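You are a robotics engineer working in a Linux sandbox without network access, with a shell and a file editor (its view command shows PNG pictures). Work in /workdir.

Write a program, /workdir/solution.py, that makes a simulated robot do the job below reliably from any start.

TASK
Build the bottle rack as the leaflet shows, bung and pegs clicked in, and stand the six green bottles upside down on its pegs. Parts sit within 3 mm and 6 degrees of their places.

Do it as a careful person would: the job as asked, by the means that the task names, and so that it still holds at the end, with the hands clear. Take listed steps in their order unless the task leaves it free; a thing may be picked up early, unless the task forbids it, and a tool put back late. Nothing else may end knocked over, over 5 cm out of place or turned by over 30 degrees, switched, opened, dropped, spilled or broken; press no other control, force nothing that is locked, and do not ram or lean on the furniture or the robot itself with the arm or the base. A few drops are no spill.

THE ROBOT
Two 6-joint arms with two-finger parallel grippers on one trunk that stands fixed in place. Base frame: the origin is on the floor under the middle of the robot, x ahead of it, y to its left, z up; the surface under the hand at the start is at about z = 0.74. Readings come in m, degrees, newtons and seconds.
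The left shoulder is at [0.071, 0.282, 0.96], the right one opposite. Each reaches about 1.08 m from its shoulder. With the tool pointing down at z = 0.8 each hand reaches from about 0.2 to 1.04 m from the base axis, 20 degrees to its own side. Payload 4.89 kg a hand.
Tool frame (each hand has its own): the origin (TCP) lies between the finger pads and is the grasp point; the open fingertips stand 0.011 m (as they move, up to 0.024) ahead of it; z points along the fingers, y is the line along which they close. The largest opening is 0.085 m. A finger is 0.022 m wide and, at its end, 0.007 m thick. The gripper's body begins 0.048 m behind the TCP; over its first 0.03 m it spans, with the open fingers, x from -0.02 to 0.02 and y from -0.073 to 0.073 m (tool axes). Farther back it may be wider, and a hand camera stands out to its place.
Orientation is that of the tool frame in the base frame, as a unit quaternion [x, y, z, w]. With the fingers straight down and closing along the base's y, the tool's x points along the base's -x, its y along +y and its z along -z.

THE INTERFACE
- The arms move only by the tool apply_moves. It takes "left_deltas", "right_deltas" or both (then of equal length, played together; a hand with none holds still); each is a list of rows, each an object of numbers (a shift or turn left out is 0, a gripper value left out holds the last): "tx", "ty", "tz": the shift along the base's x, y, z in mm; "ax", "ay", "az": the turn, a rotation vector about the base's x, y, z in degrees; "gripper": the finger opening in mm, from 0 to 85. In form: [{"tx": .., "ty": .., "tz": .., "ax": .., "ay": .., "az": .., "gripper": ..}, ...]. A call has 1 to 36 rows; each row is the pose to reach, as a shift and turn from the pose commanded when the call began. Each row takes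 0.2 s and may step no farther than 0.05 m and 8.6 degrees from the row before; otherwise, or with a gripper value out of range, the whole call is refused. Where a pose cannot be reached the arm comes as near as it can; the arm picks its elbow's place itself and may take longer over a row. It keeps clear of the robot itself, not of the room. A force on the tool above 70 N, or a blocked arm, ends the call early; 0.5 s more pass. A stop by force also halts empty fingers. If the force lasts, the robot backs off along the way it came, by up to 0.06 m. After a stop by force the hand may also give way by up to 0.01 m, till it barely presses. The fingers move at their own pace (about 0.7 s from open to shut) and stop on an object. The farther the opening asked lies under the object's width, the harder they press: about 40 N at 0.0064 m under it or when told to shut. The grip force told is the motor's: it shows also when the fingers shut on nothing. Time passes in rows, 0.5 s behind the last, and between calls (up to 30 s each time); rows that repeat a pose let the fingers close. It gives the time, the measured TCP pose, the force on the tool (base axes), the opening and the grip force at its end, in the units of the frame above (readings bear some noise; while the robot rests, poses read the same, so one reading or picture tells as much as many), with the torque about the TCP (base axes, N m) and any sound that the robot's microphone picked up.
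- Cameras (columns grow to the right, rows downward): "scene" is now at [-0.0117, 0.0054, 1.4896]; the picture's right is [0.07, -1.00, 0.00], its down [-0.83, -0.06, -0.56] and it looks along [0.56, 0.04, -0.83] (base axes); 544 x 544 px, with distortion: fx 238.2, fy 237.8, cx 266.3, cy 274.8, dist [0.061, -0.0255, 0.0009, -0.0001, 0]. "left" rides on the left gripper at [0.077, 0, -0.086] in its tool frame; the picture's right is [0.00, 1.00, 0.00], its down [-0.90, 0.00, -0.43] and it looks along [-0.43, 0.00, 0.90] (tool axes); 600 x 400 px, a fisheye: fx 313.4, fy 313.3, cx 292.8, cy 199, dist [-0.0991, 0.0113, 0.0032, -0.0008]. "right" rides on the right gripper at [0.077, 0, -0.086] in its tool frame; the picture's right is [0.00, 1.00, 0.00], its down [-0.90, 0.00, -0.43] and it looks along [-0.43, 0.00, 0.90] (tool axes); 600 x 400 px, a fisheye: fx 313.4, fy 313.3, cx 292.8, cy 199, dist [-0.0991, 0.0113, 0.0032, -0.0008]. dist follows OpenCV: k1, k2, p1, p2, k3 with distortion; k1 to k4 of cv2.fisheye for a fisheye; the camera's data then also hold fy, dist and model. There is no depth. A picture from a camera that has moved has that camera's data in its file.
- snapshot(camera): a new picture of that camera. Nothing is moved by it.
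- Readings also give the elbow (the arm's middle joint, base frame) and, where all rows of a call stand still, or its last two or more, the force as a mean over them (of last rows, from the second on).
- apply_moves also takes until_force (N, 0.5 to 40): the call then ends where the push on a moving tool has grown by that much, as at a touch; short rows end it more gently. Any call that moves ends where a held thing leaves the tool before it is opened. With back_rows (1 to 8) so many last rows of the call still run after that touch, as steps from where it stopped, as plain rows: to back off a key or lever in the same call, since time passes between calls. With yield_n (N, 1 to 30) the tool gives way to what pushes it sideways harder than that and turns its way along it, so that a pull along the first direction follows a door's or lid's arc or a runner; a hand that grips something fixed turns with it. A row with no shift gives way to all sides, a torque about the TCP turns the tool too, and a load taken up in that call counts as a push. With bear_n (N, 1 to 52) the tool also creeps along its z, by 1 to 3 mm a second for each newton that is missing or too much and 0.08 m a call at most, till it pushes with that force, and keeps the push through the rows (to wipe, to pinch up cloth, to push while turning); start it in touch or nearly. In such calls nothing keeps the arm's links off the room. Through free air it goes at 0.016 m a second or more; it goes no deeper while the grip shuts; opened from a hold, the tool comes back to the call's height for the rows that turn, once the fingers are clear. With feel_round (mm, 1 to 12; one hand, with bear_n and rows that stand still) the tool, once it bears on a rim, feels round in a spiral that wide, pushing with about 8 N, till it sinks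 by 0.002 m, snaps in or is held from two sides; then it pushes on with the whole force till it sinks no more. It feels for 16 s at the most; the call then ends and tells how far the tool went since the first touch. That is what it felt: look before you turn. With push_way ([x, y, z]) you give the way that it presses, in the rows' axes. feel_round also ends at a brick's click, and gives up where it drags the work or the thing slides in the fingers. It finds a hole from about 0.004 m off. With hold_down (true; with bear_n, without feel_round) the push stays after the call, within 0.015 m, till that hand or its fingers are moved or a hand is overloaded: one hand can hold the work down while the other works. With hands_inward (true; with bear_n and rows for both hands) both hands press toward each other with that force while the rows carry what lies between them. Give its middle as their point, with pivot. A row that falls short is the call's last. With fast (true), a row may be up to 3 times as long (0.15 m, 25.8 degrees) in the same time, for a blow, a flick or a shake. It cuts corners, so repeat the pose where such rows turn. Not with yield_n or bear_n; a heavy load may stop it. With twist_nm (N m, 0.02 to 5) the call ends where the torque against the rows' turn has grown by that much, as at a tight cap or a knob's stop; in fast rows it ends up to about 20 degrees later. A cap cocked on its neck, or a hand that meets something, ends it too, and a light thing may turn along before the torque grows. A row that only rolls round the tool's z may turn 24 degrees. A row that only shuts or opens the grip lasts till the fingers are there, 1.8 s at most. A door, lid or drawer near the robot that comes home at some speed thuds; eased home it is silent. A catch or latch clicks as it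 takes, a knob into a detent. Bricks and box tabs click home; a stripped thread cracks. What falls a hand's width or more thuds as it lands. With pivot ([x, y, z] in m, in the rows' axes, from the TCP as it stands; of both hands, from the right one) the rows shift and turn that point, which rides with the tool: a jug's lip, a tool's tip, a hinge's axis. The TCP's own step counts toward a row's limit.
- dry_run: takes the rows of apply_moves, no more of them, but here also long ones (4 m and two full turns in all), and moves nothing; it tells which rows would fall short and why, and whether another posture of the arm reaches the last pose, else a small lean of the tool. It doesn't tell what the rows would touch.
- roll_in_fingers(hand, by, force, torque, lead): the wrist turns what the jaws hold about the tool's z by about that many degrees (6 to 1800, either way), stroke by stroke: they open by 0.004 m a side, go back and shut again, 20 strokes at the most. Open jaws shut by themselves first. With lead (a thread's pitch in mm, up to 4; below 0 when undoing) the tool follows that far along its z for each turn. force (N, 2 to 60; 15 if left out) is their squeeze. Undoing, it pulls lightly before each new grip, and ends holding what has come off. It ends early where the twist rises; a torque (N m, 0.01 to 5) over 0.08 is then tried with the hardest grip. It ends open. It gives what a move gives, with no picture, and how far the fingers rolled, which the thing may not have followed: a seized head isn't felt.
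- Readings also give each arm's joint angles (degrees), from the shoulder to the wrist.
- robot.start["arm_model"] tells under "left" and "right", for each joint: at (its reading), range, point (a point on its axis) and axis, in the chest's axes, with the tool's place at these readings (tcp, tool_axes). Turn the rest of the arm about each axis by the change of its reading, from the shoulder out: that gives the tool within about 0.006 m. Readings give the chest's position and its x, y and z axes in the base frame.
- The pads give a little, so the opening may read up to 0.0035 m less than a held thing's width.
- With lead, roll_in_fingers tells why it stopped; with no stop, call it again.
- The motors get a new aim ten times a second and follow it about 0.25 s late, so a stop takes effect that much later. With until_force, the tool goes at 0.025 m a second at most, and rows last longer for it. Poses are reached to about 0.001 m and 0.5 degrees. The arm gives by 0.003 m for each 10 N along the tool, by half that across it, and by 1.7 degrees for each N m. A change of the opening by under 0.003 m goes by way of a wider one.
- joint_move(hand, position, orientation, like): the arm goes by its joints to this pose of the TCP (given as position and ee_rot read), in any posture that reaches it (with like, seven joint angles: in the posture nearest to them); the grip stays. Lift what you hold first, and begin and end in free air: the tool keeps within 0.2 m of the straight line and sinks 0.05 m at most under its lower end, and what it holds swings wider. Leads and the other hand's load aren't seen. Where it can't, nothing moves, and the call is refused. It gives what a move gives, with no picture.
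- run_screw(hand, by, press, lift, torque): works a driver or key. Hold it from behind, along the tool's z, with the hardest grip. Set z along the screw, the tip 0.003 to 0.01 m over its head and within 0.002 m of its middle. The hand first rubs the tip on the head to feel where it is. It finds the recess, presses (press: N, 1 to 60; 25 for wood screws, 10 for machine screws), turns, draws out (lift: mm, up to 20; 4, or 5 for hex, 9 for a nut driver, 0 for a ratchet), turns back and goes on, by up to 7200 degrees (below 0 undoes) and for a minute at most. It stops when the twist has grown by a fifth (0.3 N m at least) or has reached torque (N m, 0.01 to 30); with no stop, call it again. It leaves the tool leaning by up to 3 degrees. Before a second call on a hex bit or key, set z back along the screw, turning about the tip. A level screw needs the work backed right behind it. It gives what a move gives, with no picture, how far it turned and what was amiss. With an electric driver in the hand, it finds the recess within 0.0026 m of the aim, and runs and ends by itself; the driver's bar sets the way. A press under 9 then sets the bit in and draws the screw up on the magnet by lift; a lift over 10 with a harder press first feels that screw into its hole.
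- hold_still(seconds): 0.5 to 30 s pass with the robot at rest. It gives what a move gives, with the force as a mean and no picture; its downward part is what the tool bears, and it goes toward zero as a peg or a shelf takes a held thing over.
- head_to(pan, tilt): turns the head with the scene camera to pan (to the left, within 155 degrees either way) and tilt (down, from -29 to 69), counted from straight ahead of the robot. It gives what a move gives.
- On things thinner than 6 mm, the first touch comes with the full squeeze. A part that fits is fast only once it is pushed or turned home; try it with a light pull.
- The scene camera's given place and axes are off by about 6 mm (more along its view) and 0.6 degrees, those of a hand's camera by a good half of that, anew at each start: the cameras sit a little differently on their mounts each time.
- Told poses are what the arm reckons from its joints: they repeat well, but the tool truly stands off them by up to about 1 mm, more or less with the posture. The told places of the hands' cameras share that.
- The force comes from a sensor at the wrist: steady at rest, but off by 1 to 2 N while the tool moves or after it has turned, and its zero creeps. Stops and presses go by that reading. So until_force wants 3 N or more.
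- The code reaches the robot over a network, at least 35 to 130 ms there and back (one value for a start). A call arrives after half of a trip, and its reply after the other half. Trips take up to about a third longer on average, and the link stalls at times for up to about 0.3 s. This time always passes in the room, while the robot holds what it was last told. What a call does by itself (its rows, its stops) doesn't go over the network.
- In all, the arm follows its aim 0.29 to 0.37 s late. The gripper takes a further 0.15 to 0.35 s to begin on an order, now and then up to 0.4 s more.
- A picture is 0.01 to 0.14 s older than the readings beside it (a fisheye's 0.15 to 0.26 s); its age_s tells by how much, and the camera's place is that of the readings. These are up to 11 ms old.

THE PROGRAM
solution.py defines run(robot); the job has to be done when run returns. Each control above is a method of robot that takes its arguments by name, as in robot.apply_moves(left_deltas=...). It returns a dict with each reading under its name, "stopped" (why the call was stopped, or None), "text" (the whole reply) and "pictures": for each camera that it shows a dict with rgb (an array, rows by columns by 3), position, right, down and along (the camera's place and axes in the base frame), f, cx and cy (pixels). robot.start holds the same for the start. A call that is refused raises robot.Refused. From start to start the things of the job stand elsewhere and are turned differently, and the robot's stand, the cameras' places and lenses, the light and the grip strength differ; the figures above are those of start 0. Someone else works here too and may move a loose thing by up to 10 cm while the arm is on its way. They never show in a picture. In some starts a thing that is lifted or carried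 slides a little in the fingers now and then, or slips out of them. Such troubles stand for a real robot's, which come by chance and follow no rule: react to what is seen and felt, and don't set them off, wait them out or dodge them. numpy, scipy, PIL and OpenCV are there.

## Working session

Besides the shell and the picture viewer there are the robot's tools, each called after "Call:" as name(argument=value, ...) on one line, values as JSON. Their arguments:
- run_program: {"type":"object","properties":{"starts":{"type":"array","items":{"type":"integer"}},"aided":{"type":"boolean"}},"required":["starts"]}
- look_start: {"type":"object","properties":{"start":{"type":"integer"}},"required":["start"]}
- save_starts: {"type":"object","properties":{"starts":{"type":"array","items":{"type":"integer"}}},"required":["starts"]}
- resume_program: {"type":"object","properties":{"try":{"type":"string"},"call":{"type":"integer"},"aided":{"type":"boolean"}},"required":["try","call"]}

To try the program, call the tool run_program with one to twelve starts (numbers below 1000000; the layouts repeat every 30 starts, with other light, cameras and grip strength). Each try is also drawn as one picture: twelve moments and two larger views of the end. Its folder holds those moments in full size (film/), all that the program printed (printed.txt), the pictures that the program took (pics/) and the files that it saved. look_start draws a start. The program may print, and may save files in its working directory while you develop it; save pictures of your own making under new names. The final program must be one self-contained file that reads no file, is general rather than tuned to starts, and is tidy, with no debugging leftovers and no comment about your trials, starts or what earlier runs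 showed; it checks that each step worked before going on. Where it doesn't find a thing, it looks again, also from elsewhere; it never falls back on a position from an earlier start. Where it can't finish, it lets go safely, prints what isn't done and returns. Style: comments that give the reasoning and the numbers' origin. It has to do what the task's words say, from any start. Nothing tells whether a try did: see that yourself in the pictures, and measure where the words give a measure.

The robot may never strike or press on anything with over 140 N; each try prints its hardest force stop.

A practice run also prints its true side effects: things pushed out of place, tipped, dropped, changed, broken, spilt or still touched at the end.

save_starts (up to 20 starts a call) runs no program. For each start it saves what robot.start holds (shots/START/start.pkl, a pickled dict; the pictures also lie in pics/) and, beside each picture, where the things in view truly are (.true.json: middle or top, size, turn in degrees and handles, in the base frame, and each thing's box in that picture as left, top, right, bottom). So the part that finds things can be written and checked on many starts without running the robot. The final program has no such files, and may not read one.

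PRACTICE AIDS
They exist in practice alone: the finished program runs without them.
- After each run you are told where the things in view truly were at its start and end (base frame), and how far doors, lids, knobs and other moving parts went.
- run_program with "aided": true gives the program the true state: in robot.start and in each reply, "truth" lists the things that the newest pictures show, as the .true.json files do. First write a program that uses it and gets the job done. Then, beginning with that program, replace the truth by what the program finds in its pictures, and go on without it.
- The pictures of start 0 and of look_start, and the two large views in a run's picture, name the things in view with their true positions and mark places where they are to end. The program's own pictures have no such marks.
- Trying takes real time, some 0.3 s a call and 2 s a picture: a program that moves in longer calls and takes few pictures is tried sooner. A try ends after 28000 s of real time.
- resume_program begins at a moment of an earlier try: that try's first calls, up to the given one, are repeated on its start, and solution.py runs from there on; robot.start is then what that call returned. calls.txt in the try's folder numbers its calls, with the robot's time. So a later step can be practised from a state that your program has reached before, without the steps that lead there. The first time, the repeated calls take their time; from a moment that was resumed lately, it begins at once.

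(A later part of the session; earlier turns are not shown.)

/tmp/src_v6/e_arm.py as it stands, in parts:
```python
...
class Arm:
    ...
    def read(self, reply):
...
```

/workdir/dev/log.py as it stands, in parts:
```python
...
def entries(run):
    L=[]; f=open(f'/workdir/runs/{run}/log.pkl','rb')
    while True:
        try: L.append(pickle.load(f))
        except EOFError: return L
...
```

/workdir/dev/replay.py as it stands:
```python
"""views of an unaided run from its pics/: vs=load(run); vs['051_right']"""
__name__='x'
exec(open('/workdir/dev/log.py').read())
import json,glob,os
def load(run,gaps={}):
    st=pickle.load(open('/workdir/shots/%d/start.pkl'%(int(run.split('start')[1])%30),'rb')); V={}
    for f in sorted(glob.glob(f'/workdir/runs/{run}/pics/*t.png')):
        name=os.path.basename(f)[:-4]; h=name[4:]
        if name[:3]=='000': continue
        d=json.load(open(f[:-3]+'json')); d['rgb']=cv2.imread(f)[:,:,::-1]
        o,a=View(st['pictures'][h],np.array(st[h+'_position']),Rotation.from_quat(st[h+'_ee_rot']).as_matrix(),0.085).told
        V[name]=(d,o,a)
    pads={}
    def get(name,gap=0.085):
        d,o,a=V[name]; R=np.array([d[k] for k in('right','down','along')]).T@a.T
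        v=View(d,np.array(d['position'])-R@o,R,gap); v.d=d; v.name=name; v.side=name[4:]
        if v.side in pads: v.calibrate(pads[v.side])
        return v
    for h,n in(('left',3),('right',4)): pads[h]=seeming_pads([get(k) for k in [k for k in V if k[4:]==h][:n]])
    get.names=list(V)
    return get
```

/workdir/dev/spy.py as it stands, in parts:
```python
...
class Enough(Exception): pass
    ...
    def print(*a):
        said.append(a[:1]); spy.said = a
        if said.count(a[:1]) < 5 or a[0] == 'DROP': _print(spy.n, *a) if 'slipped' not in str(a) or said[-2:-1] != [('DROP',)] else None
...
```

Call:
run_program(starts=[61,62,63,65,66,67,68,69,70,71,72,73], aided=true)

```text
start 61: the program ran to its end; ended at 304 s after 140 calls; force stops 0; side effects: none; picture: runs/038_start61/film.png
truly, at the start (base frame, m): drip pan middle [0.627, -0.069, 0.749], turned -170.0 degrees; peg rail middle [0.635, -0.248, 0.755], turned 0.0 degrees; peg rail middle [0.635, -0.324, 0.755], turned 0.0 degrees; stubby beer bottle middle [0.714, 0.109, 0.815], turned 177.0 degrees; stubby beer bottle middle [0.514, 0.296, 0.819], turned -52.0 degrees; stubby beer bottle middle [0.751, 0.235, 0.819], turned 161.0 degrees; stubby beer bottle middle [0.618, 0.321, 0.819], turned 24.0 degrees; stubby beer bottle middle [0.708, 0.403, 0.819], turned -103.0 degrees; stubby beer bottle middle [0.533, 0.395, 0.819], turned 55.0 degrees; drain bung middle [0.76, -0.376, 0.756], turned -177.0 degrees; bottle peg middle [0.591, -0.565, 0.78], turned 161.0 degrees; bottle peg middle [0.515, -0.509, 0.78], turned 91.0 degrees; bottle peg middle [0.555, -0.435, 0.784], turned -80.0 degrees; bottle peg middle [0.676, -0.561, 0.78], turned 150.0 degrees; bottle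 peg middle [0.444, -0.381, 0.78], turned 87.0 degrees; bottle peg middle [0.892, -0.404, 0.78], turned 36.0 degrees
truly, at the end (base frame, m): drip pan middle [0.628, -0.069, 0.749], turned -170.0 degrees; peg rail middle [0.637, -0.12, 0.755], turned 10.0 degrees; peg rail middle [0.62, -0.018, 0.755], turned 10.0 degrees; stubby beer bottle middle [0.714, 0.109, 0.815], turned 177.0 degrees; stubby beer bottle middle [0.514, 0.296, 0.819], turned -52.0 degrees; stubby beer bottle middle [0.751, 0.235, 0.819], turned 161.0 degrees; stubby beer bottle middle [0.618, 0.321, 0.819], turned 24.0 degrees; stubby beer bottle middle [0.708, 0.403, 0.819], turned -103.0 degrees; stubby beer bottle middle [0.533, 0.395, 0.819], turned 55.0 degrees; drain bung middle [0.583, -0.077, 0.757], turned -57.0 degrees; bottle peg middle [0.591, -0.565, 0.78], turned 161.0 degrees; bottle peg middle [0.515, -0.509, 0.78], turned 91.0 degrees; bottle peg middle [0.555, -0.435, 0.784], turned -80.0 degrees; bottle peg middle [0.676, -0.561, 0.78], turned 150.0 degrees; bottle peg middle [0.444, -0.381, 0.78], turned 87.0 degrees; bottle peg middle [0.892, -0.404, 0.78], turned 36.0 degrees
20 DROP bung right [ 0.58 -0.08  0.83]
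112 DROP rail right [ 0.64 -0.12  0.79]
140 cut short

start 62: the program ran to its end; ended at 373 s after 180 calls; force stops 0; side effects: none; picture: runs/038_start62/film.png
truly, at the start (base frame, m): drip pan middle [0.705, 0.125, 0.749], turned -90.0 degrees; peg rail middle [0.685, -0.098, 0.755], turned 0.0 degrees; peg rail middle [0.685, -0.174, 0.755], turned 0.0 degrees; stubby beer bottle middle [0.547, 0.5, 0.819], turned -165.0 degrees; stubby beer bottle middle [0.602, 0.386, 0.819], turned -116.0 degrees; stubby beer bottle middle [0.686, 0.516, 0.819], turned -131.0 degrees; stubby beer bottle middle [0.533, 0.161, 0.815], turned 101.0 degrees; stubby beer bottle middle [0.795, 0.551, 0.819], turned 100.0 degrees; stubby beer bottle middle [0.789, 0.371, 0.819], turned -51.0 degrees; drain bung middle [0.834, -0.045, 0.752], turned -88.0 degrees; bottle peg middle [0.652, -0.346, 0.78], turned -75.0 degrees; bottle peg middle [0.615, -0.245, 0.784], turned -75.0 degrees; bottle peg middle [0.967, -0.141, 0.78], turned -166.0 degrees; bottle peg middle [0.892, -0.308, 0.78], turned -83.0 degrees; bottle peg middle [0.757, -0.236, 0.784], turned 98.0 degrees; bottle peg middle [0.912, -0.149, 0.78], turned 61.0 degrees
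truly, at the end (base frame, m): drip pan middle [0.705, 0.125, 0.749], turned -90.0 degrees; peg rail middle [0.757, 0.126, 0.755], turned 90.0 degrees; peg rail middle [0.653, 0.125, 0.755], turned 90.0 degrees; stubby beer bottle middle [0.547, 0.5, 0.819], turned -165.0 degrees; stubby beer bottle middle [0.602, 0.386, 0.819], turned -116.0 degrees; stubby beer bottle middle [0.686, 0.516, 0.819], turned -131.0 degrees; stubby beer bottle middle [0.533, 0.161, 0.815], turned 101.0 degrees; stubby beer bottle middle [0.795, 0.551, 0.819], turned 100.0 degrees; stubby beer bottle middle [0.789, 0.371, 0.819], turned -51.0 degrees; drain bung middle [0.705, 0.079, 0.757], turned -29.0 degrees; bottle peg middle [0.652, -0.346, 0.78], turned -75.0 degrees; bottle peg middle [0.616, -0.249, 0.784], turned -75.0 degrees; bottle peg middle [0.967, -0.141, 0.78], turned -166.0 degrees; bottle peg middle [0.892, -0.308, 0.78], turned -83.0 degrees; bottle peg middle [0.758, -0.24, 0.784], turned 98.0 degrees; bottle peg middle [0.912, -0.149, 0.78], turned 61.0 degrees
20 DROP bung right [0.7  0.08 0.83]
107 DROP rail right [ 0.71 -0.02  0.83]
121 DROP rail right [ 0.69 -0.09  0.82]
180 cut short

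start 63: the program ran to its end; ended at 189 s after 87 calls; force stops 0; side effects: none; picture: runs/038_start63/film.png
truly, at the start (base frame, m): drip pan middle [0.628, -0.084, 0.749], turned -94.0 degrees; peg rail middle [0.585, -0.298, 0.755], turned 0.0 degrees; peg rail middle [0.585, -0.374, 0.755], turned 0.0 degrees; stubby beer bottle middle [0.443, 0.076, 0.815], turned 25.0 degrees; stubby beer bottle middle [0.47, 0.242, 0.819], turned -106.0 degrees; stubby beer bottle middle [0.54, 0.352, 0.819], turned -167.0 degrees; stubby beer bottle middle [0.414, -0.063, 0.815], turned -88.0 degrees; stubby beer bottle middle [0.449, 0.351, 0.819], turned -63.0 degrees; stubby beer bottle middle [0.621, 0.204, 0.819], turned -108.0 degrees; drain bung middle [0.806, -0.317, 0.752], turned -41.0 degrees; bottle peg middle [0.474, -0.568, 0.78], turned -180.0 degrees; bottle peg middle [0.434, -0.165, 0.78], turned 49.0 degrees; bottle peg middle [0.549, -0.494, 0.784], turned 21.0 degrees; bottle peg middle [0.637, -0.56, 0.78], turned 137.0 degrees; bottle peg middle [0.819, -0.432, 0.78], turned -149.0 degrees; bottle peg middle [0.908, -0.415, 0.78], turned 11.0 degrees
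truly, at the end (base frame, m): drip pan middle [0.628, -0.084, 0.749], turned -94.0 degrees; peg rail middle [0.68, -0.088, 0.755], turned 86.0 degrees; peg rail middle [0.576, -0.081, 0.755], turned 86.0 degrees; stubby beer bottle middle [0.443, 0.076, 0.815], turned 25.0 degrees; stubby beer bottle middle [0.47, 0.242, 0.819], turned -106.0 degrees; stubby beer bottle middle [0.54, 0.352, 0.819], turned -167.0 degrees; stubby beer bottle middle [0.414, -0.063, 0.815], turned -88.0 degrees; stubby beer bottle middle [0.449, 0.351, 0.819], turned -63.0 degrees; stubby beer bottle middle [0.621, 0.204, 0.819], turned -108.0 degrees; drain bung middle [0.625, -0.13, 0.757], turned -24.0 degrees; bottle peg middle [0.474, -0.568, 0.78], turned -180.0 degrees; bottle peg middle [0.434, -0.165, 0.78], turned 49.0 degrees; bottle peg middle [0.549, -0.494, 0.784], turned 21.0 degrees; bottle peg middle [0.637, -0.56, 0.78], turned 137.0 degrees; bottle peg middle [0.819, -0.432, 0.78], turned -149.0 degrees; bottle peg middle [0.908, -0.415, 0.78], turned 11.0 degrees
33 DROP rail right [ 0.65 -0.16  0.83]
48 DROP rail right [ 0.68 -0.11  0.81]
59 Setback: a rail is not where it was seen.
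87 cut short

start 65: the program ran to its end; ended at 241 s after 117 calls; force stops 0; side effects: none; picture: runs/038_start65/film.png
truly, at the start (base frame, m): drip pan middle [0.658, 0.054, 0.749], turned -82.0 degrees; peg rail middle [0.635, -0.198, 0.755], turned 0.0 degrees; peg rail middle [0.635, -0.274, 0.755], turned 0.0 degrees; stubby beer bottle middle [0.518, 0.434, 0.819], turned 48.0 degrees; stubby beer bottle middle [0.51, 0.317, 0.819], turned -124.0 degrees; stubby beer bottle middle [0.623, 0.407, 0.819], turned -68.0 degrees; stubby beer bottle middle [0.482, 0.097, 0.815], turned -60.0 degrees; stubby beer bottle middle [0.752, 0.431, 0.819], turned 156.0 degrees; stubby beer bottle middle [0.698, 0.31, 0.819], turned 78.0 degrees; drain bung middle [0.539, -0.331, 0.756], turned 90.0 degrees; bottle peg middle [0.619, -0.459, 0.78], turned -127.0 degrees; bottle peg middle [0.598, -0.521, 0.78], turned 172.0 degrees; bottle peg middle [0.475, -0.017, 0.78], turned 96.0 degrees; bottle peg middle [0.933, -0.316, 0.78], turned -36.0 degrees; bottle peg middle [0.471, -0.483, 0.78], turned -67.0 degrees; bottle peg middle [0.848, -0.28, 0.78], turned 44.0 degrees
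truly, at the end (base frame, m): drip pan middle [0.658, 0.055, 0.749], turned -82.0 degrees; peg rail middle [0.71, 0.063, 0.755], turned 98.0 degrees; peg rail middle [0.607, 0.048, 0.755], turned 98.0 degrees; stubby beer bottle middle [0.518, 0.434, 0.819], turned 48.0 degrees; stubby beer bottle middle [0.51, 0.317, 0.819], turned -124.0 degrees; stubby beer bottle middle [0.623, 0.407, 0.819], turned -68.0 degrees; stubby beer bottle middle [0.482, 0.097, 0.815], turned -60.0 degrees; stubby beer bottle middle [0.752, 0.431, 0.819], turned 156.0 degrees; stubby beer bottle middle [0.698, 0.31, 0.819], turned 78.0 degrees; drain bung middle [0.665, 0.01, 0.757], turned 98.0 degrees; bottle peg middle [0.619, -0.459, 0.78], turned -127.0 degrees; bottle peg middle [0.598, -0.521, 0.78], turned 172.0 degrees; bottle peg middle [0.475, -0.017, 0.78], turned 96.0 degrees; bottle peg middle [0.933, -0.316, 0.78], turned -36.0 degrees; bottle peg middle [0.471, -0.483, 0.78], turned -67.0 degrees; bottle peg middle [0.848, -0.28, 0.78], turned 44.0 degrees
32 DROP rail right [ 0.67 -0.1   0.83]
58 DROP rail right [ 0.63 -0.2   0.82]
71 Setback: something is in the way of the right hand.
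117 cut short

start 66: the program ran to its end; ended at 227 s after 104 calls; force stops 0; side effects: none; picture: runs/038_start66/film.png
truly, at the start (base frame, m): drip pan middle [0.701, 0.089, 0.749], turned -82.0 degrees; peg rail middle [0.685, -0.148, 0.755], turned 0.0 degrees; peg rail middle [0.666, -0.221, 0.755], turned 180.0 degrees; stubby beer bottle middle [0.548, 0.443, 0.819], turned -126.0 degrees; stubby beer bottle middle [0.647, 0.46, 0.819], turned 73.0 degrees; stubby beer bottle middle [0.752, 0.497, 0.819], turned -138.0 degrees; stubby beer bottle middle [0.524, 0.01, 0.815], turned 101.0 degrees; stubby beer bottle middle [0.669, 0.316, 0.819], turned 128.0 degrees; stubby beer bottle middle [0.768, 0.308, 0.819], turned 171.0 degrees; drain bung middle [0.536, -0.074, 0.752], turned 22.0 degrees; bottle peg middle [0.554, -0.414, 0.78], turned -137.0 degrees; bottle peg middle [0.878, -0.221, 0.78], turned -1.0 degrees; bottle peg middle [0.896, -0.376, 0.78], turned 135.0 degrees; bottle peg middle [0.802, -0.424, 0.78], turned -180.0 degrees; bottle peg middle [0.555, -0.303, 0.784], turned 97.0 degrees; bottle peg middle [0.651, -0.277, 0.784], turned 9.0 degrees
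truly, at the end (base frame, m): drip pan middle [0.702, 0.089, 0.749], turned -82.0 degrees; peg rail middle [0.754, 0.096, 0.755], turned 98.0 degrees; peg rail middle [0.651, 0.083, 0.755], turned -82.0 degrees; stubby beer bottle middle [0.548, 0.443, 0.819], turned -126.0 degrees; stubby beer bottle middle [0.647, 0.46, 0.819], turned 73.0 degrees; stubby beer bottle middle [0.752, 0.497, 0.819], turned -138.0 degrees; stubby beer bottle middle [0.524, 0.01, 0.815], turned 101.0 degrees; stubby beer bottle middle [0.669, 0.316, 0.819], turned 128.0 degrees; stubby beer bottle middle [0.768, 0.308, 0.819], turned 171.0 degrees; drain bung middle [0.708, 0.044, 0.757], turned 78.0 degrees; bottle peg middle [0.554, -0.414, 0.78], turned -137.0 degrees; bottle peg middle [0.878, -0.221, 0.78], turned -1.0 degrees; bottle peg middle [0.896, -0.376, 0.78], turned 135.0 degrees; bottle peg middle [0.802, -0.424, 0.78], turned -180.0 degrees; bottle peg middle [0.555, -0.303, 0.784], turned 97.0 degrees; bottle peg middle [0.651, -0.277, 0.784], turned 9.0 degrees
32 DROP rail right [ 0.71 -0.07  0.83]
43 Setback: a rail is not where it was seen.
57 DROP rail right [ 0.71 -0.04  0.83]
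104 cut short

start 67: the program ran to its end; ended at 530 s after 230 calls; force stops 0; side effects: none; picture: runs/038_start67/film.png
truly, at the start (base frame, m): drip pan middle [0.702, 0.083, 0.749], turned -83.0 degrees; peg rail middle [0.697, -0.145, 0.755], turned -1.0 degrees; peg rail middle [0.695, -0.221, 0.755], turned -1.0 degrees; stubby beer bottle middle [0.556, 0.456, 0.819], turned -157.0 degrees; stubby beer bottle middle [0.604, 0.332, 0.819], turned 33.0 degrees; stubby beer bottle middle [0.658, 0.432, 0.819], turned -87.0 degrees; stubby beer bottle middle [0.523, 0.197, 0.815], turned -148.0 degrees; stubby beer bottle middle [0.753, 0.406, 0.819], turned -136.0 degrees; stubby beer bottle middle [0.758, 0.326, 0.819], turned -87.0 degrees; drain bung middle [0.743, -0.343, 0.756], turned -8.0 degrees; bottle peg middle [0.557, -0.412, 0.78], turned -115.0 degrees; bottle peg middle [0.655, -0.342, 0.784], turned -67.0 degrees; bottle peg middle [0.497, -0.333, 0.78], turned 58.0 degrees; bottle peg middle [0.685, -0.28, 0.784], turned 179.0 degrees; bottle peg middle [0.689, -0.406, 0.78], turned -161.0 degrees; bottle peg middle [0.744, -0.29, 0.784], turned 103.0 degrees
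truly, at the end (base frame, m): drip pan middle [0.702, 0.084, 0.749], turned -83.0 degrees; peg rail middle [0.754, 0.09, 0.755], turned 97.0 degrees; peg rail middle [0.65, 0.078, 0.755], turned -83.0 degrees; stubby beer bottle middle [0.556, 0.456, 0.819], turned -157.0 degrees; stubby beer bottle middle [0.604, 0.332, 0.819], turned 33.0 degrees; stubby beer bottle middle [0.658, 0.432, 0.819], turned -87.0 degrees; stubby beer bottle middle [0.523, 0.197, 0.815], turned -148.0 degrees; stubby beer bottle middle [0.753, 0.406, 0.819], turned -136.0 degrees; stubby beer bottle middle [0.758, 0.326, 0.819], turned -87.0 degrees; drain bung middle [0.708, 0.038, 0.757], turned 25.0 degrees; bottle peg middle [0.557, -0.412, 0.78], turned -115.0 degrees; bottle peg middle [0.655, -0.353, 0.784], turned -68.0 degrees; bottle peg middle [0.497, -0.333, 0.78], turned 58.0 degrees; bottle peg middle [0.686, -0.291, 0.784], turned 178.0 degrees; bottle peg middle [0.689, -0.406, 0.78], turned -161.0 degrees; bottle peg middle [0.745, -0.302, 0.784], turned 103.0 degrees
20 DROP bung right [ 0.71 -0.    0.88]
37 Setback: a bung is not where it was seen.
141 DROP rail right [ 0.7  -0.15  0.82]
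167 DROP rail right [ 0.7  -0.14  0.79]
184 Setback: the right hand's load slipped out.
230 cut short

start 68: the program ran to its end; ended at 565 s after 281 calls; force stops 0; side effects: drier rail1 is still touched; picture: runs/038_start68/film.png
truly, at the start (base frame, m): drip pan middle [0.728, -0.017, 0.749], turned -13.0 degrees; peg rail middle [0.735, -0.198, 0.755], turned 0.0 degrees; peg rail middle [0.735, -0.274, 0.755], turned 0.0 degrees; stubby beer bottle middle [0.608, 0.43, 0.819], turned -150.0 degrees; stubby beer bottle middle [0.684, 0.171, 0.815], turned 95.0 degrees; stubby beer bottle middle [0.8, 0.342, 0.819], turned 174.0 degrees; stubby beer bottle middle [0.711, 0.265, 0.819], turned -90.0 degrees; stubby beer bottle middle [0.797, 0.435, 0.819], turned 141.0 degrees; stubby beer bottle middle [0.876, 0.181, 0.815], turned -11.0 degrees; drain bung middle [0.619, -0.433, 0.752], turned 93.0 degrees; bottle peg middle [0.821, -0.487, 0.78], turned 141.0 degrees; bottle peg middle [0.965, -0.284, 0.78], turned 179.0 degrees; bottle peg middle [1.016, -0.297, 0.78], turned -77.0 degrees; bottle peg middle [0.814, -0.376, 0.784], turned 89.0 degrees; bottle peg middle [0.701, -0.342, 0.784], turned -45.0 degrees; bottle peg middle [0.719, -0.485, 0.78], turned 170.0 degrees
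truly, at the end (base frame, m): drip pan middle [0.734, -0.023, 0.749], turned -15.0 degrees; peg rail middle [0.744, 0.021, 0.764], turned -15.0 degrees; peg rail middle [0.736, -0.282, 0.755], turned 0.0 degrees; stubby beer bottle middle [0.608, 0.43, 0.819], turned -150.0 degrees; stubby beer bottle middle [0.684, 0.171, 0.815], turned 95.0 degrees; stubby beer bottle middle [0.8, 0.342, 0.819], turned 174.0 degrees; stubby beer bottle middle [0.711, 0.265, 0.819], turned -90.0 degrees; stubby beer bottle middle [0.797, 0.435, 0.819], turned 141.0 degrees; stubby beer bottle middle [0.876, 0.181, 0.815], turned -11.0 degrees; drain bung middle [0.779, -0.035, 0.757], turned -153.0 degrees; bottle peg middle [0.821, -0.487, 0.78], turned 141.0 degrees; bottle peg middle [0.965, -0.284, 0.78], turned 179.0 degrees; bottle peg middle [1.016, -0.297, 0.78], turned -77.0 degrees; bottle peg middle [0.814, -0.384, 0.784], turned 89.0 degrees; bottle peg middle [0.702, -0.349, 0.784], turned -45.0 degrees; bottle peg middle [0.719, -0.485, 0.78], turned 170.0 degrees
20 DROP bung right [ 0.73 -0.14  0.88]
61 Setback: a pan is not where it was seen.
82 DROP rail right [ 0.74 -0.2   0.82]
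110 DROP rail right [0.75 0.02 0.82]
141 Setback: something is in the way of a rail.
170 Setback: something is in the way of a rail.
199 Setback: something is in the way of a rail.
228 Setback: something is in the way of a rail.
281 cut short

start 69: the program ran to its end; ended at 457 s after 228 calls; force stops 0; side effects: none; picture: runs/038_start69/film.png
truly, at the start (base frame, m): drip pan middle [0.444, 0.072, 0.749], turned -83.0 degrees; peg rail middle [0.535, -0.148, 0.755], turned 0.0 degrees; peg rail middle [0.535, -0.224, 0.755], turned 0.0 degrees; stubby beer bottle middle [0.383, 0.465, 0.819], turned 62.0 degrees; stubby beer bottle middle [0.422, 0.325, 0.819], turned -81.0 degrees; stubby beer bottle middle [0.635, 0.36, 0.819], turned -70.0 degrees; stubby beer bottle middle [0.527, 0.35, 0.819], turned 124.0 degrees; stubby beer bottle middle [0.604, 0.492, 0.819], turned 29.0 degrees; stubby beer bottle middle [0.623, 0.165, 0.815], turned 33.0 degrees; drain bung middle [0.697, -0.086, 0.752], turned -106.0 degrees; bottle peg middle [0.499, -0.455, 0.78], turned -85.0 degrees; bottle peg middle [0.636, -0.405, 0.78], turned 24.0 degrees; bottle peg middle [0.437, -0.305, 0.784], turned 111.0 degrees; bottle peg middle [0.351, -0.125, 0.78], turned -1.0 degrees; bottle peg middle [0.551, -0.404, 0.78], turned -95.0 degrees; bottle peg middle [0.678, -0.333, 0.784], turned -109.0 degrees
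truly, at the end (base frame, m): drip pan middle [0.445, 0.072, 0.749], turned -83.0 degrees; peg rail middle [0.496, 0.078, 0.755], turned 97.0 degrees; peg rail middle [0.393, 0.066, 0.755], turned 97.0 degrees; stubby beer bottle middle [0.383, 0.465, 0.819], turned 62.0 degrees; stubby beer bottle middle [0.422, 0.325, 0.819], turned -81.0 degrees; stubby beer bottle middle [0.635, 0.36, 0.819], turned -70.0 degrees; stubby beer bottle middle [0.527, 0.35, 0.819], turned 124.0 degrees; stubby beer bottle middle [0.604, 0.492, 0.819], turned 29.0 degrees; stubby beer bottle middle [0.623, 0.165, 0.815], turned 33.0 degrees; drain bung middle [0.45, 0.026, 0.757], turned -34.0 degrees; bottle peg middle [0.499, -0.455, 0.78], turned -85.0 degrees; bottle peg middle [0.636, -0.405, 0.78], turned 24.0 degrees; bottle peg middle [0.437, -0.305, 0.784], turned 111.0 degrees; bottle peg middle [0.351, -0.125, 0.78], turned -1.0 degrees; bottle peg middle [0.551, -0.404, 0.78], turned -95.0 degrees; bottle peg middle [0.678, -0.333, 0.784], turned -109.0 degrees
20 DROP bung right [0.49 0.01 0.83]
161 DROP rail right [0.5  0.08 0.89]
176 DROP rail right [0.5  0.08 0.85]
228 cut short

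start 70: the program ran to its end; ended at 483 s after 219 calls; force stops 0; side effects: none; picture: runs/038_start70/film.png
truly, at the start (base frame, m): drip pan middle [0.732, -0.024, 0.749], turned -91.0 degrees; peg rail middle [0.685, -0.248, 0.755], turned 0.0 degrees; peg rail middle [0.685, -0.324, 0.755], turned 0.0 degrees; stubby beer bottle middle [0.813, 0.391, 0.819], turned 100.0 degrees; stubby beer bottle middle [0.6, 0.273, 0.819], turned 52.0 degrees; stubby beer bottle middle [0.658, 0.401, 0.819], turned 75.0 degrees; stubby beer bottle middle [0.563, -0.065, 0.815], turned 160.0 degrees; stubby beer bottle middle [0.526, 0.071, 0.815], turned -115.0 degrees; stubby beer bottle middle [0.78, 0.209, 0.819], turned 23.0 degrees; drain bung middle [0.898, -0.39, 0.752], turned 77.0 degrees; bottle peg middle [0.653, -0.4, 0.784], turned -100.0 degrees; bottle peg middle [0.58, -0.486, 0.78], turned 93.0 degrees; bottle peg middle [0.68, -0.532, 0.78], turned 57.0 degrees; bottle peg middle [0.581, -0.146, 0.78], turned -23.0 degrees; bottle peg middle [0.932, -0.328, 0.78], turned 142.0 degrees; bottle peg middle [0.574, -0.423, 0.784], turned 175.0 degrees
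truly, at the end (base frame, m): drip pan middle [0.732, -0.023, 0.749], turned -91.0 degrees; peg rail middle [0.706, -0.271, 0.755], turned 0.0 degrees; peg rail middle [0.685, -0.324, 0.755], turned 0.0 degrees; stubby beer bottle middle [0.813, 0.391, 0.819], turned 100.0 degrees; stubby beer bottle middle [0.6, 0.273, 0.819], turned 52.0 degrees; stubby beer bottle middle [0.658, 0.401, 0.819], turned 75.0 degrees; stubby beer bottle middle [0.563, -0.065, 0.815], turned 160.0 degrees; stubby beer bottle middle [0.526, 0.071, 0.815], turned -115.0 degrees; stubby beer bottle middle [0.78, 0.209, 0.819], turned 23.0 degrees; drain bung middle [0.731, -0.069, 0.757], turned 66.0 degrees; bottle peg middle [0.52, -0.571, 0.78], turned -110.0 degrees; bottle peg middle [0.58, -0.486, 0.78], turned 93.0 degrees; bottle peg middle [0.68, -0.532, 0.78], turned 57.0 degrees; bottle peg middle [0.581, -0.146, 0.78], turned -23.0 degrees; bottle peg middle [0.932, -0.328, 0.78], turned 142.0 degrees; bottle peg middle [0.574, -0.423, 0.784], turned 175.0 degrees
18 DROP bung right [ 0.9  -0.39  0.8 ]
50 Setback: something is in the way of the right hand.
70 Setback: no rail is within sight and reach.
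78 Setback: no rail is within sight and reach.
85 Setback: no rail is within sight and reach.
92 Setback: no rail is within sight and reach.
219 Not done: the first rail (0 of 1 in place), the second rail (0 of 1 in place), the first row of pegs (0 of 3 in place), the second row of pegs (0 of 3 in place), the first row of bottles (0 of 3 in place), the second row of bottles (0 of 3 in place).

start 71: the program ran to its end; ended at 222 s after 105 calls; force stops 0; side effects: none; picture: runs/038_start71/film.png
truly, at the start (base frame, m): drip pan middle [0.556, 0.014, 0.749], turned 180.0 degrees; peg rail middle [0.535, -0.148, 0.755], turned 0.0 degrees; peg rail middle [0.535, -0.224, 0.755], turned 0.0 degrees; stubby beer bottle middle [0.41, 0.33, 0.819], turned 75.0 degrees; stubby beer bottle middle [0.676, 0.211, 0.815], turned 179.0 degrees; stubby beer bottle middle [0.611, 0.452, 0.819], turned -71.0 degrees; stubby beer bottle middle [0.491, 0.443, 0.819], turned 125.0 degrees; stubby beer bottle middle [0.518, 0.214, 0.815], turned -11.0 degrees; stubby beer bottle middle [0.598, 0.369, 0.819], turned 83.0 degrees; drain bung middle [0.763, -0.227, 0.752], turned -23.0 degrees; bottle peg middle [0.507, -0.41, 0.78], turned -3.0 degrees; bottle peg middle [0.425, -0.467, 0.78], turned -137.0 degrees; bottle peg middle [0.355, -0.329, 0.78], turned -26.0 degrees; bottle peg middle [0.561, -0.337, 0.784], turned -45.0 degrees; bottle peg middle [0.617, -0.453, 0.78], turned 26.0 degrees; bottle peg middle [0.856, -0.234, 0.78], turned -90.0 degrees
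truly, at the end (base frame, m): drip pan middle [0.556, 0.015, 0.749], turned 180.0 degrees; peg rail middle [0.556, -0.037, 0.755], turned 0.0 degrees; peg rail middle [0.557, 0.067, 0.755], turned 0.0 degrees; stubby beer bottle middle [0.41, 0.33, 0.819], turned 75.0 degrees; stubby beer bottle middle [0.676, 0.211, 0.815], turned 179.0 degrees; stubby beer bottle middle [0.611, 0.452, 0.819], turned -71.0 degrees; stubby beer bottle middle [0.491, 0.443, 0.819], turned 125.0 degrees; stubby beer bottle middle [0.518, 0.214, 0.815], turned -11.0 degrees; stubby beer bottle middle [0.598, 0.369, 0.819], turned 83.0 degrees; drain bung middle [0.51, 0.015, 0.757], turned -14.0 degrees; bottle peg middle [0.507, -0.41, 0.78], turned -3.0 degrees; bottle peg middle [0.425, -0.467, 0.78], turned -137.0 degrees; bottle peg middle [0.355, -0.329, 0.78], turned -26.0 degrees; bottle peg middle [0.561, -0.337, 0.784], turned -45.0 degrees; bottle peg middle [0.617, -0.453, 0.78], turned 26.0 degrees; bottle peg middle [0.856, -0.234, 0.78], turned -90.0 degrees
35 DROP rail right [ 0.56 -0.04  0.79]
50 DROP rail right [ 0.56 -0.04  0.81]
98 Setback: a rail has not gone down between its ribs.
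105 cut short

start 72: the program ran to its end; ended at 195 s after 91 calls; force stops 0; side effects: none; picture: runs/038_start72/film.png
truly, at the start (base frame, m): drip pan middle [0.62, 0.086, 0.749], turned -88.0 degrees; peg rail middle [0.585, -0.148, 0.755], turned 0.0 degrees; peg rail middle [0.585, -0.224, 0.755], turned 0.0 degrees; stubby beer bottle middle [0.447, 0.484, 0.819], turned 151.0 degrees; stubby beer bottle middle [0.436, 0.386, 0.819], turned 40.0 degrees; stubby beer bottle middle [0.558, 0.502, 0.819], turned 86.0 degrees; stubby beer bottle middle [0.449, 0.119, 0.815], turned 80.0 degrees; stubby beer bottle middle [0.56, 0.345, 0.819], turned -107.0 degrees; stubby beer bottle middle [0.678, 0.364, 0.819], turned -4.0 degrees; drain bung middle [0.796, -0.372, 0.752], turned -72.0 degrees; bottle peg middle [0.463, -0.46, 0.78], turned -134.0 degrees; bottle peg middle [0.397, -0.191, 0.78], turned -130.0 degrees; bottle peg middle [0.448, -0.073, 0.78], turned -68.0 degrees; bottle peg middle [0.593, -0.29, 0.784], turned -168.0 degrees; bottle peg middle [0.462, -0.337, 0.784], turned 88.0 degrees; bottle peg middle [0.616, -0.437, 0.78], turned -75.0 degrees
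truly, at the end (base frame, m): drip pan middle [0.62, 0.086, 0.749], turned -88.0 degrees; peg rail middle [0.672, 0.088, 0.755], turned 91.0 degrees; peg rail middle [0.568, 0.084, 0.755], turned 92.0 degrees; stubby beer bottle middle [0.447, 0.484, 0.819], turned 151.0 degrees; stubby beer bottle middle [0.436, 0.386, 0.819], turned 40.0 degrees; stubby beer bottle middle [0.558, 0.502, 0.819], turned 86.0 degrees; stubby beer bottle middle [0.449, 0.119, 0.815], turned 80.0 degrees; stubby beer bottle middle [0.56, 0.345, 0.819], turned -107.0 degrees; stubby beer bottle middle [0.678, 0.364, 0.819], turned -4.0 degrees; drain bung middle [0.622, 0.04, 0.757], turned -51.0 degrees; bottle peg middle [0.463, -0.46, 0.78], turned -134.0 degrees; bottle peg middle [0.397, -0.191, 0.78], turned -130.0 degrees; bottle peg middle [0.448, -0.073, 0.78], turned -68.0 degrees; bottle peg middle [0.593, -0.296, 0.784], turned -168.0 degrees; bottle peg middle [0.462, -0.343, 0.784], turned 88.0 degrees; bottle peg middle [0.616, -0.437, 0.78], turned -75.0 degrees
30 DROP rail right [ 0.59 -0.15  0.79]
91 cut short

start 73: the program ran to its end; ended at 220 s after 101 calls; force stops 0; side effects: none; picture: runs/038_start73/film.png
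truly, at the start (base frame, m): drip pan middle [0.589, -0.067, 0.749], turned -96.0 degrees; peg rail middle [0.535, -0.298, 0.755], turned 0.0 degrees; peg rail middle [0.535, -0.374, 0.755], turned 0.0 degrees; stubby beer bottle middle [0.405, 0.357, 0.819], turned 133.0 degrees; stubby beer bottle middle [0.387, 0.013, 0.815], turned -174.0 degrees; stubby beer bottle middle [0.4, 0.254, 0.819], turned -163.0 degrees; stubby beer bottle middle [0.522, 0.174, 0.819], turned 164.0 degrees; stubby beer bottle middle [0.629, 0.276, 0.819], turned -128.0 degrees; stubby beer bottle middle [0.616, 0.177, 0.819], turned 25.0 degrees; drain bung middle [0.763, -0.526, 0.752], turned -141.0 degrees; bottle peg middle [0.355, -0.254, 0.78], turned -62.0 degrees; bottle peg middle [0.584, -0.464, 0.784], turned -61.0 degrees; bottle peg middle [0.513, -0.46, 0.784], turned 116.0 degrees; bottle peg middle [0.423, -0.164, 0.78], turned -54.0 degrees; bottle peg middle [0.804, -0.406, 0.78], turned -71.0 degrees; bottle peg middle [0.678, -0.488, 0.784], turned -55.0 degrees
truly, at the end (base frame, m): drip pan middle [0.589, -0.067, 0.749], turned -96.0 degrees; peg rail middle [0.641, -0.072, 0.755], turned 84.0 degrees; peg rail middle [0.538, -0.061, 0.755], turned 84.0 degrees; stubby beer bottle middle [0.405, 0.357, 0.819], turned 133.0 degrees; stubby beer bottle middle [0.387, 0.013, 0.815], turned -174.0 degrees; stubby beer bottle middle [0.4, 0.254, 0.819], turned -163.0 degrees; stubby beer bottle middle [0.522, 0.174, 0.819], turned 164.0 degrees; stubby beer bottle middle [0.629, 0.276, 0.819], turned -128.0 degrees; stubby beer bottle middle [0.616, 0.177, 0.819], turned 25.0 degrees; drain bung middle [0.584, -0.112, 0.757], turned -127.0 degrees; bottle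 peg middle [0.355, -0.254, 0.78], turned -62.0 degrees; bottle peg middle [0.584, -0.464, 0.784], turned -61.0 degrees; bottle peg middle [0.513, -0.46, 0.784], turned 116.0 degrees; bottle peg middle [0.423, -0.164, 0.78], turned -54.0 degrees; bottle peg middle [0.804, -0.406, 0.78], turned -71.0 degrees; bottle peg middle [0.678, -0.488, 0.784], turned -55.0 degrees
32 DROP rail right [ 0.62 -0.11  0.83]
47 DROP rail right [ 0.64 -0.07  0.83]
101 cut short
```

```bash
cd /workdir; python dev/log.py 038_start70 40 72 | cut -c1-170; echo; python dev/log.py 038_start68 54 72 | cut -c1-170;  python dev/log.py 038_start68 118 150 | cut -c1-170
```

```text
40 click_in/approach/travel r 732 -71 830 9 0 0 g13 F[0 0 0]
41 click_in/approach/look
42 click_in/move_exactly r 731 -70 795 9 0 0 g13 F[0 0 0]
43 click_in/move_exactly r 732 -69 794 9 -0 -0 g13 F[0 0 0]
44 click_in r 732 -69 780 9 0 -0 g13 F[-4 -2 14] HEARD snap
45 click_in/let_go_in/release/fingers r 732 -69 773 9 0 0 g35 F[0 0 0]
46 click_in/let_go_in/lift r 732 -69 823 9 0 0 g35 F[ 0  0 -1]
47 fetch/take/approach/travel r 686 -247 821 -0 -0 0 g54 F[0 0 0]
48 fetch/take/approach/look
49 fetch/take/lower r 687 -248 778 -0 -0 0 g54 F[0 0 1] STOP stopped in row 11 (right hand): the forc
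50 fetch/take/lower r 687 -248 778 -0 0 -0 g54 F[0 1 1] STOP stopped in row 3 (right hand): the force
  >> Setback: something is in the way of the right hand.
51  r 687 -248 778 -0 0 -0 g54 F[0 0 1]
52 free_empty_hands/release/fingers r 687 -248 778 -0 0 0 g69 F[0 0 0]
53 inspect/look_round/travel r 631 -192 979 -44 -0 -0 g85 F[ 0 -1 -1]
54 inspect/look_round/look
        rail true [0.706, -0.271, 0.755] yaw 0 tilt 0 | err [-20  24  -1] dyaw -0.4 tilt 0
55 inspect/look_round/travel r 611 -268 979 15 -0 0 g85 F[0 1 0]
56 inspect/look_round/look (same)
57 inspect/look_round/travel r 667 -322 979 76 0 0 g85 F[0 1 1]
58 inspect/look_round/look
59 fetch/take/approach/travel r 652 -399 869 -0 25 -0 g40 F[ 0  0 -1]
60 fetch/take/approach/look
61 fetch/take/lower r 654 -399 804 0 25 -0 g40 F[0 0 0]
62 fetch/take/grip/fingers r 654 -399 804 0 25 -0 g15 F[0 0 0]
63 fetch/take/lift_off/lift r 654 -398 823 0 25 -0 g15 F[ 0  0 -1]
64 fetch/take/lift_off/lift r 654 -398 868 0 25 -0 g15 F[ 0  0 -1]
65 set_down/approach/travel r 520 -570 840 -10 26 0 g15 F[0 0 0]
66 set_down/approach/look
67 set_down/lower r 521 -570 800 -10 25 0 g15 F[0 0 0] STOP stopped in row 11 (right hand): the forc
68 set_down/lower r 521 -570 800 -10 25 -0 g15 F[0 0 0] STOP stopped in row 2 (right hand): the force
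69 set_down/release/fingers r 520 -570 800 -9 26 -1 g27 F[0 0 0]
70 set_down/lift r 520 -570 860 -10 25 -0 g27 F[ 0  0 -1]
  >> Setback: no rail is within sight and reach.
71  r 520 -570 860 -10 25 -0 g27 F[ 0  0 -1]
72 free_empty_hands/release/fingers r 520 -570 860 -10 25 -0 g42 F[0 0 0]

54 click_in/lift r 774 -25 810 16 -1 -0 g13 F[1 1 3]
55 click_in/approach/travel r 770 -26 825 16 -1 -0 g13 F[1 1 3]
56 click_in/approach/look
        bung true [0.771, -0.025, 0.801] yaw -149 tilt 9 | err [-1 -2  0] dyaw 0.0 tilt 0
57 click_in/move_exactly r 769 -26 794 17 -0 -0 g13 F[2 1 4]
58 click_in r 770 -27 784 17 -0 -1 g13 F[ 1 -3 11]
59 click_in/lift r 770 -26 809 17 -1 0 g13 F[1 1 0]
60 click_in/approach/travel r 771 -25 827 17 -1 0 g13 F[2 1 0]
61 click_in/approach/look
        pan true [0.729, -0.013, 0.781] yaw -12 tilt 13 | err [ -3  -2 -32] dyaw -1.3 tilt 0
        bung true [0.772, -0.023, 0.803] yaw -149 tilt 7 | err [-2 -2 -1] dyaw 0.0 tilt 1
  >> Setback: a pan is not where it was seen.
62  r 771 -25 827 17 -1 0 g13 F[2 1 0]
63 inspect/look_round/make_way_for/travel r 726 -400 1110 0 -0 0 g13 F[1 1 2]
64 inspect/look_round/travel l 774 52 979 -92 -0 -0 g85 F[1 4 1]
65 inspect/look_round/look
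        pan true [0.734, -0.024, 0.749] yaw -15 tilt 0 | err [-8  9  0] dyaw 1.7 tilt 0
        bung true [0.727, -0.399, 1.086] yaw -166 tilt 7 | err [-2 -1  0] dyaw 0.0 tilt 0
66 inspect/look_round/travel l 705 16 980 -32 0 0 g85 F[1 2 0]
67 inspect/look_round/look (same)
68 inspect/look_round/travel l 703 -63 979 28 -0 -0 g85 F[ 0 -1 -1]
69 inspect/look_round/look
        bung true [0.727, -0.399, 1.086] yaw -166 tilt 7 | err [-2 -1  0] dyaw 0.0 tilt 0
70 click_in/approach/make_way_for/travel l 420 501 1110 0 0 -0 g85 F[0 0 0]
71 click_in/approach/travel r 780 -34 831 14 -0 -0 g13 F[1 1 3]
72 click_in/approach/look
        bung true [0.781, -0.033, 0.807] yaw -152 tilt 7 | err [-1 -2 -1] dyaw 0.0 tilt 0
118 inspect/look_round/travel r 755 -56 979 93 -0 0 g85 F[1 1 3]
119 inspect/look_round/look
        pan true [0.734, -0.023, 0.749] yaw -15 tilt 0 | err [ 3 -6  0] dyaw -0.4 tilt 0
        rail true [0.753, 0.025, 0.76] yaw -15 tilt 2 | err [ 0  0 -6] dyaw 0.2 tilt 0
        rail true [0.736, -0.282, 0.755] yaw 0 tilt 0 | err [-3 -4 -1] dyaw -0.6 tilt 0
        bung true [0.779, -0.035, 0.758] yaw -153 tilt 3 | err [ 2 -6 -1] dyaw 0.0 tilt 0
        peg true [0.821, -0.487, 0.78] yaw 141 tilt 0 | err [-1 -6 -1] dyaw 0.0 tilt 0
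        peg true [0.702, -0.349, 0.784] yaw -45 tilt 0 | err [-3  5 -1] dyaw 0.0 tilt 0
120 fetch/take/approach/travel r 753 26 822 -15 -0 -0 g54 F[ 0 -1  0]
121 fetch/take/approach/look
        pan true [0.734, -0.023, 0.749] yaw -15 tilt 0 | err [ 3 -6  0] dyaw -0.4 tilt 0
        rail true [0.753, 0.025, 0.76] yaw -15 tilt 2 | err [ 2  1 -6] dyaw -0.4 tilt 0
        rail true [0.736, -0.282, 0.755] yaw 0 tilt 0 | err [-3 -4 -1] dyaw -0.6 tilt 0
        bung true [0.779, -0.035, 0.758] yaw -153 tilt 3 | err [ 2 -6 -1] dyaw 0.0 tilt 0
        peg true [0.821, -0.487, 0.78] yaw 141 tilt 0 | err [-1 -6 -1] dyaw 0.0 tilt 0
        peg true [0.702, -0.349, 0.784] yaw -45 tilt 0 | err [-3  5 -1] dyaw 0.0 tilt 0
122 fetch/take/lower r 754 27 771 -16 0 0 g54 F[0 0 0]
123 fetch/take/grip/fingers r 754 26 772 -16 0 0 g46 F[ 0  0 -1]
124 fetch/take/lift_off/lift r 755 26 791 -16 0 0 g46 F[ 0  0 -2]
125 fetch/take/lift_off/lift r 755 26 822 -16 0 0 g46 F[ 0  0 -2]
126 lay_rail/approach/travel r 750 21 812 -16 0 0 g46 F[ 0  0 -1]
127 lay_rail/approach/look
        pan true [0.734, -0.023, 0.749] yaw -15 tilt 0 | err [ 6 -9  0] dyaw -0.4 tilt 0
        rail true [0.736, -0.282, 0.755] yaw 0 tilt 0 | err [-3 -4 -1] dyaw -0.6 tilt 0
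        bung true [0.779, -0.035, 0.758] yaw -153 tilt 3 | err [ 5 -9 -1] dyaw 0.0 tilt 0
        peg true [0.821, -0.487, 0.78] yaw 141 tilt 0 | err [-1 -6 -1] dyaw 0.0 tilt 0
        peg true [0.702, -0.349, 0.784] yaw -45 tilt 0 | err [-3  5 -1] dyaw 0.0 tilt 0
128 lay_rail/approach/travel r 755 16 807 -16 -1 0 g46 F[ 0  0 -2]
129 lay_rail/approach/look
        pan true [0.734, -0.023, 0.749] yaw -15 tilt 0 | err [ 7 -9  0] dyaw -0.4 tilt 0
        rail true [0.736, -0.282, 0.755] yaw 0 tilt 0 | err [-3 -4 -1] dyaw -0.6 tilt 0
        bung true [0.779, -0.035, 0.758] yaw -153 tilt 3 | err [ 6 -9 -1] dyaw 0.0 tilt 0
        peg true [0.821, -0.487, 0.78] yaw 141 tilt 0 | err [-1 -6 -1] dyaw 0.0 tilt 0
        peg true [0.702, -0.349, 0.784] yaw -45 tilt 0 | err [-3  5 -1] dyaw 0.0 tilt 0
130 lay_rail/move_exactly r 756 16 780 -16 -3 0 g46 F[ 0  0 -1]
131 lay_rail/move_exactly r 756 16 779 -16 -3 0 g46 F[0 1 0]
132 lay_rail/lower r 756 16 776 -16 -3 0 g46 F[0 0 1] STOP stopped in row 4 (right hand): the force
133 lay_rail/lower r 756 16 776 -16 -3 -0 g46 F[0 0 0] STOP stopped in row 3 (right hand): the force
134 lay_rail/move_exactly r 752 17 779 -16 -4 0 g46 F[ 0  0 -1]
135 lay_rail/move_exactly r 753 17 779 -16 -3 -0 g46 F[ 0  0 -1]
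136 lay_rail/lower r 753 17 776 -16 -3 -0 g46 F[ 0 -1  1] STOP stopped in row 4 (right hand): the force
137 lay_rail/move_exactly r 758 14 779 -16 -3 -0 g46 F[ 0  0 -1]
138 lay_rail/move_exactly r 758 16 779 -16 -3 -0 g46 F[ 0  0 -1]
139 lay_rail/lower r 759 15 776 -16 -4 0 g46 F[0 0 1] STOP stopped in row 3 (right hand): the force
140 lay_rail/move_exactly r 755 16 779 -16 -4 -0 g46 F[ 0  0 -1]
141 lay_rail/lower r 755 16 776 -16 -4 -0 g46 F[0 0 0] STOP stopped in row 4 (right hand): the force
  >> Setback: something is in the way of a rail.
142  r 755 16 776 -16 -4 -0 g46 F[-1  0  0]
143 inspect/look_round/make_way_for/travel r 741 -401 1109 0 -4 0 g46 F[0 0 0]
144 inspect/look_round/travel l 755 94 979 -90 -0 -0 g85 F[1 4 1]
145 inspect/look_round/look (same)
146 inspect/look_round/travel l 687 56 979 -30 0 0 g85 F[0 1 0]
147 inspect/look_round/look (same)
148 inspect/look_round/travel l 687 -23 979 30 -0 0 g85 F[ 0 -1 -1]
149 inspect/look_round/look
        rail true [0.736, -0.282, 0.755] yaw 0 tilt 0 | err [-3 -4 -1] dyaw -0.6 tilt 0
        peg true [0.821, -0.487, 0.78] yaw 141 tilt 0 | err [-1 -6 -1] dyaw 0.0 tilt 0
        peg true [0.702, -0.349, 0.784] yaw -45 tilt 0 | err [-3  5 -1] dyaw 0.0 tilt 0
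150 lay_rail/approach/make_way_for/travel l 420 500 1110 0 -0 -0 g85 F[-1  0  0]
```

```bash
cd /workdir && python dev/log.py 038_start68 33 54 | cut -c1-150; cat > /tmp/t8.py <<'EOF'
exec(open('/workdir/dev/replay.py').read())
for f in sorted(glob.glob('/workdir/runs/%s*/log.pkl'%sys.argv[1])):
    run=f.split('/')[-2]; L=entries(run); last={}; out=[]
    for e in L[1:]:
        for h,(a,b,m) in e['pads'].items():
            r=Rotation.from_matrix(b).as_rotvec(degrees=True)
            if m and (h not in last or not np.allclose(r,last[h])): out.append('%s%d%s%s'%(h[0],e['n']-1,'x'*('examine' in L[e['n']-1]['stack']),r.round(1))); last[h]=r
    print(run[9:],*out)
EOF
python /tmp/t8.py 038
```

```text
33 fetch/examine/look_round/look
        pan true [0.728, -0.017, 0.749] yaw -13 tilt 0 | err [ 4 -4  0] dyaw -0.4 tilt 0
34 fetch/examine/look_round/travel r 689 -243 834 77 -0 -0 g85 F[1 1 2]
35 fetch/examine/look_round/look
        pan true [0.728, -0.017, 0.749] yaw -13 tilt 0 | err [ 4 -4  0] dyaw -0.4 tilt 0
        bung true [0.693, -0.233, 0.756] yaw 112 tilt 0 | err [-2  1  0] dyaw 0.0 tilt 14
36 fetch/take/approach/travel r 687 -235 821 -82 -9 11 g40 F[-1 -1 -3]
37 fetch/take/approach/look
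        pan true [0.728, -0.017, 0.749] yaw -13 tilt 0 | err [ 4 -4  0] dyaw -0.4 tilt 0
        bung true [0.693, -0.233, 0.756] yaw 112 tilt 0 | err [0 0 0] dyaw 0.0 tilt 14
38 fetch/take/lower r 689 -238 780 -82 -9 11 g40 F[0 0 0]
39 fetch/take/grip/fingers r 689 -238 780 -82 -9 11 g13 F[0 0 0]
40 fetch/take/lift_off/lift r 689 -238 800 -82 -9 11 g13 F[ 0  0 -1]
41 fetch/take/lift_off/lift r 689 -237 820 -82 -9 11 g13 F[ 0  0 -1]
42 click_in/approach/travel r 777 -32 831 17 -1 -0 g13 F[1 1 3]
43 click_in/approach/look
        bung true [0.778, -0.03, 0.807] yaw -149 tilt 9 | err [-2 -2 -1] dyaw 0.0 tilt 0
44 click_in/approach/travel r 772 -27 831 17 -0 0 g13 F[1 1 3]
45 click_in/approach/look
        bung true [0.773, -0.025, 0.807] yaw -149 tilt 9 | err [-1 -2  0] dyaw 0.0 tilt 0
46 click_in/move_exactly r 771 -26 794 17 -0 0 g13 F[1 1 4]
47 click_in r 772 -27 786 17 -0 -0 g13 F[ 0 -4 14]
48 click_in/lift r 770 -26 810 17 -0 0 g13 F[1 1 2]
49 click_in/approach/travel r 770 -25 826 17 -0 0 g13 F[1 1 3]
50 click_in/approach/look
        bung true [0.772, -0.023, 0.802] yaw -149 tilt 9 | err [-2 -2 -1] dyaw 0.0 tilt 0
51 click_in/move_exactly r 773 -25 795 16 -1 -0 g13 F[2 1 3]
52 click_in/move_exactly r 774 -25 795 17 -0 0 g13 F[1 1 3]
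53 click_in r 774 -25 787 17 -0 0 g13 F[ 1 -1 14]
54 click_in/lift r 774 -25 810 16 -1 -0 g13 F[1 1 3]
61 l6[ 0.2 -0.  -0.2] r14[-0.2 -0.   0.1] r29[-0.4  0.6  0.1] r35x[-0.6  0.7  0.1] r121[-0.4  0.6  0.1]
62 l6[ 0.1 -0.  -0.1] r14[ 0. -0.  0.] r29[0.1 0.5 0.1] r116[0.2 0.5 0.1] r130[0.2 0.5 0.1] r161[0.1 0.5 0.1]
63 l6[-0.   0.   0.1] r14[-0.  -0.   0.1] r57[-0.   0.4  0.1]
65 l6[-0.1 -0.   0.1] r14[-0.  -0.1  0.1] r41[-0.1 -0.3 -0. ] r67[-0.1 -0.2 -0.1] r79[-0.1 -0.3 -0.2] r97[ 0.  -0.4 -0.2]
66 l6[0.  0.  0.1] r14[ 0.  -0.  -0.1] r41[-0.1  0.3 -0.1] r51[-0.1  0.4 -0.1] r66[-0.1  0.3 -0.1] r85[-0.1  0.3 -0.1]
67 l6[-0.   0.  -0.1] r14[ 0.3  0.  -0.2] r29[ 0.6  0.1 -0.1] r45[ 0.6  0.2 -0.1] r150[0.5 0.3 0. ] r176[0.5 0.3 0.1] r192[0.5 0.3 0.3] r212[0.5 0.1 0.3]
68 l6[ 0.  -0.   0.1] r14[-0.   0.   0.2] r29[0.  0.2 0.1] l69[0.4 0.2 0.2] r91[0.  0.1 0.1] l207[0.4 0.3 0.2] l236[0.4 0.2 0.2] l265[0.4 0.3 0.1]
69 l6[ 0.1 -0.  -0.1] r14[-0.1 -0.   0.2] r29[0.3 0.3 0.3] r185[0.2 0.4 0.3] r209[0.3 0.4 0.3]
70 l6[ 0.2 -0.  -0.1] r14[ 0.1  0.  -0.1] r58[ 0.2  0.2 -0.2]
71 l6[ 0.2  0.  -0.2] r14[ 0.1 -0.  -0. ] r44[ 0.4 -0.1  0.1] r59[ 0.4 -0.1  0. ] r79[ 0.3 -0.1  0. ] r98[ 0.4 -0.1  0. ]
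72 l6[ 0.3 -0.  -0.2] r14[ 0.1 -0.  -0.1] r39[ 0.2  0.1 -0. ] r71[ 0.3 -0.   0. ]
73 l6[ 0.2 -0.  -0.1] r14[-0. -0.  0.] r41[-0.5  0.3 -0.1] r56[-0.5  0.2 -0.1] r75[-0.5  0.2 -0.1]
```

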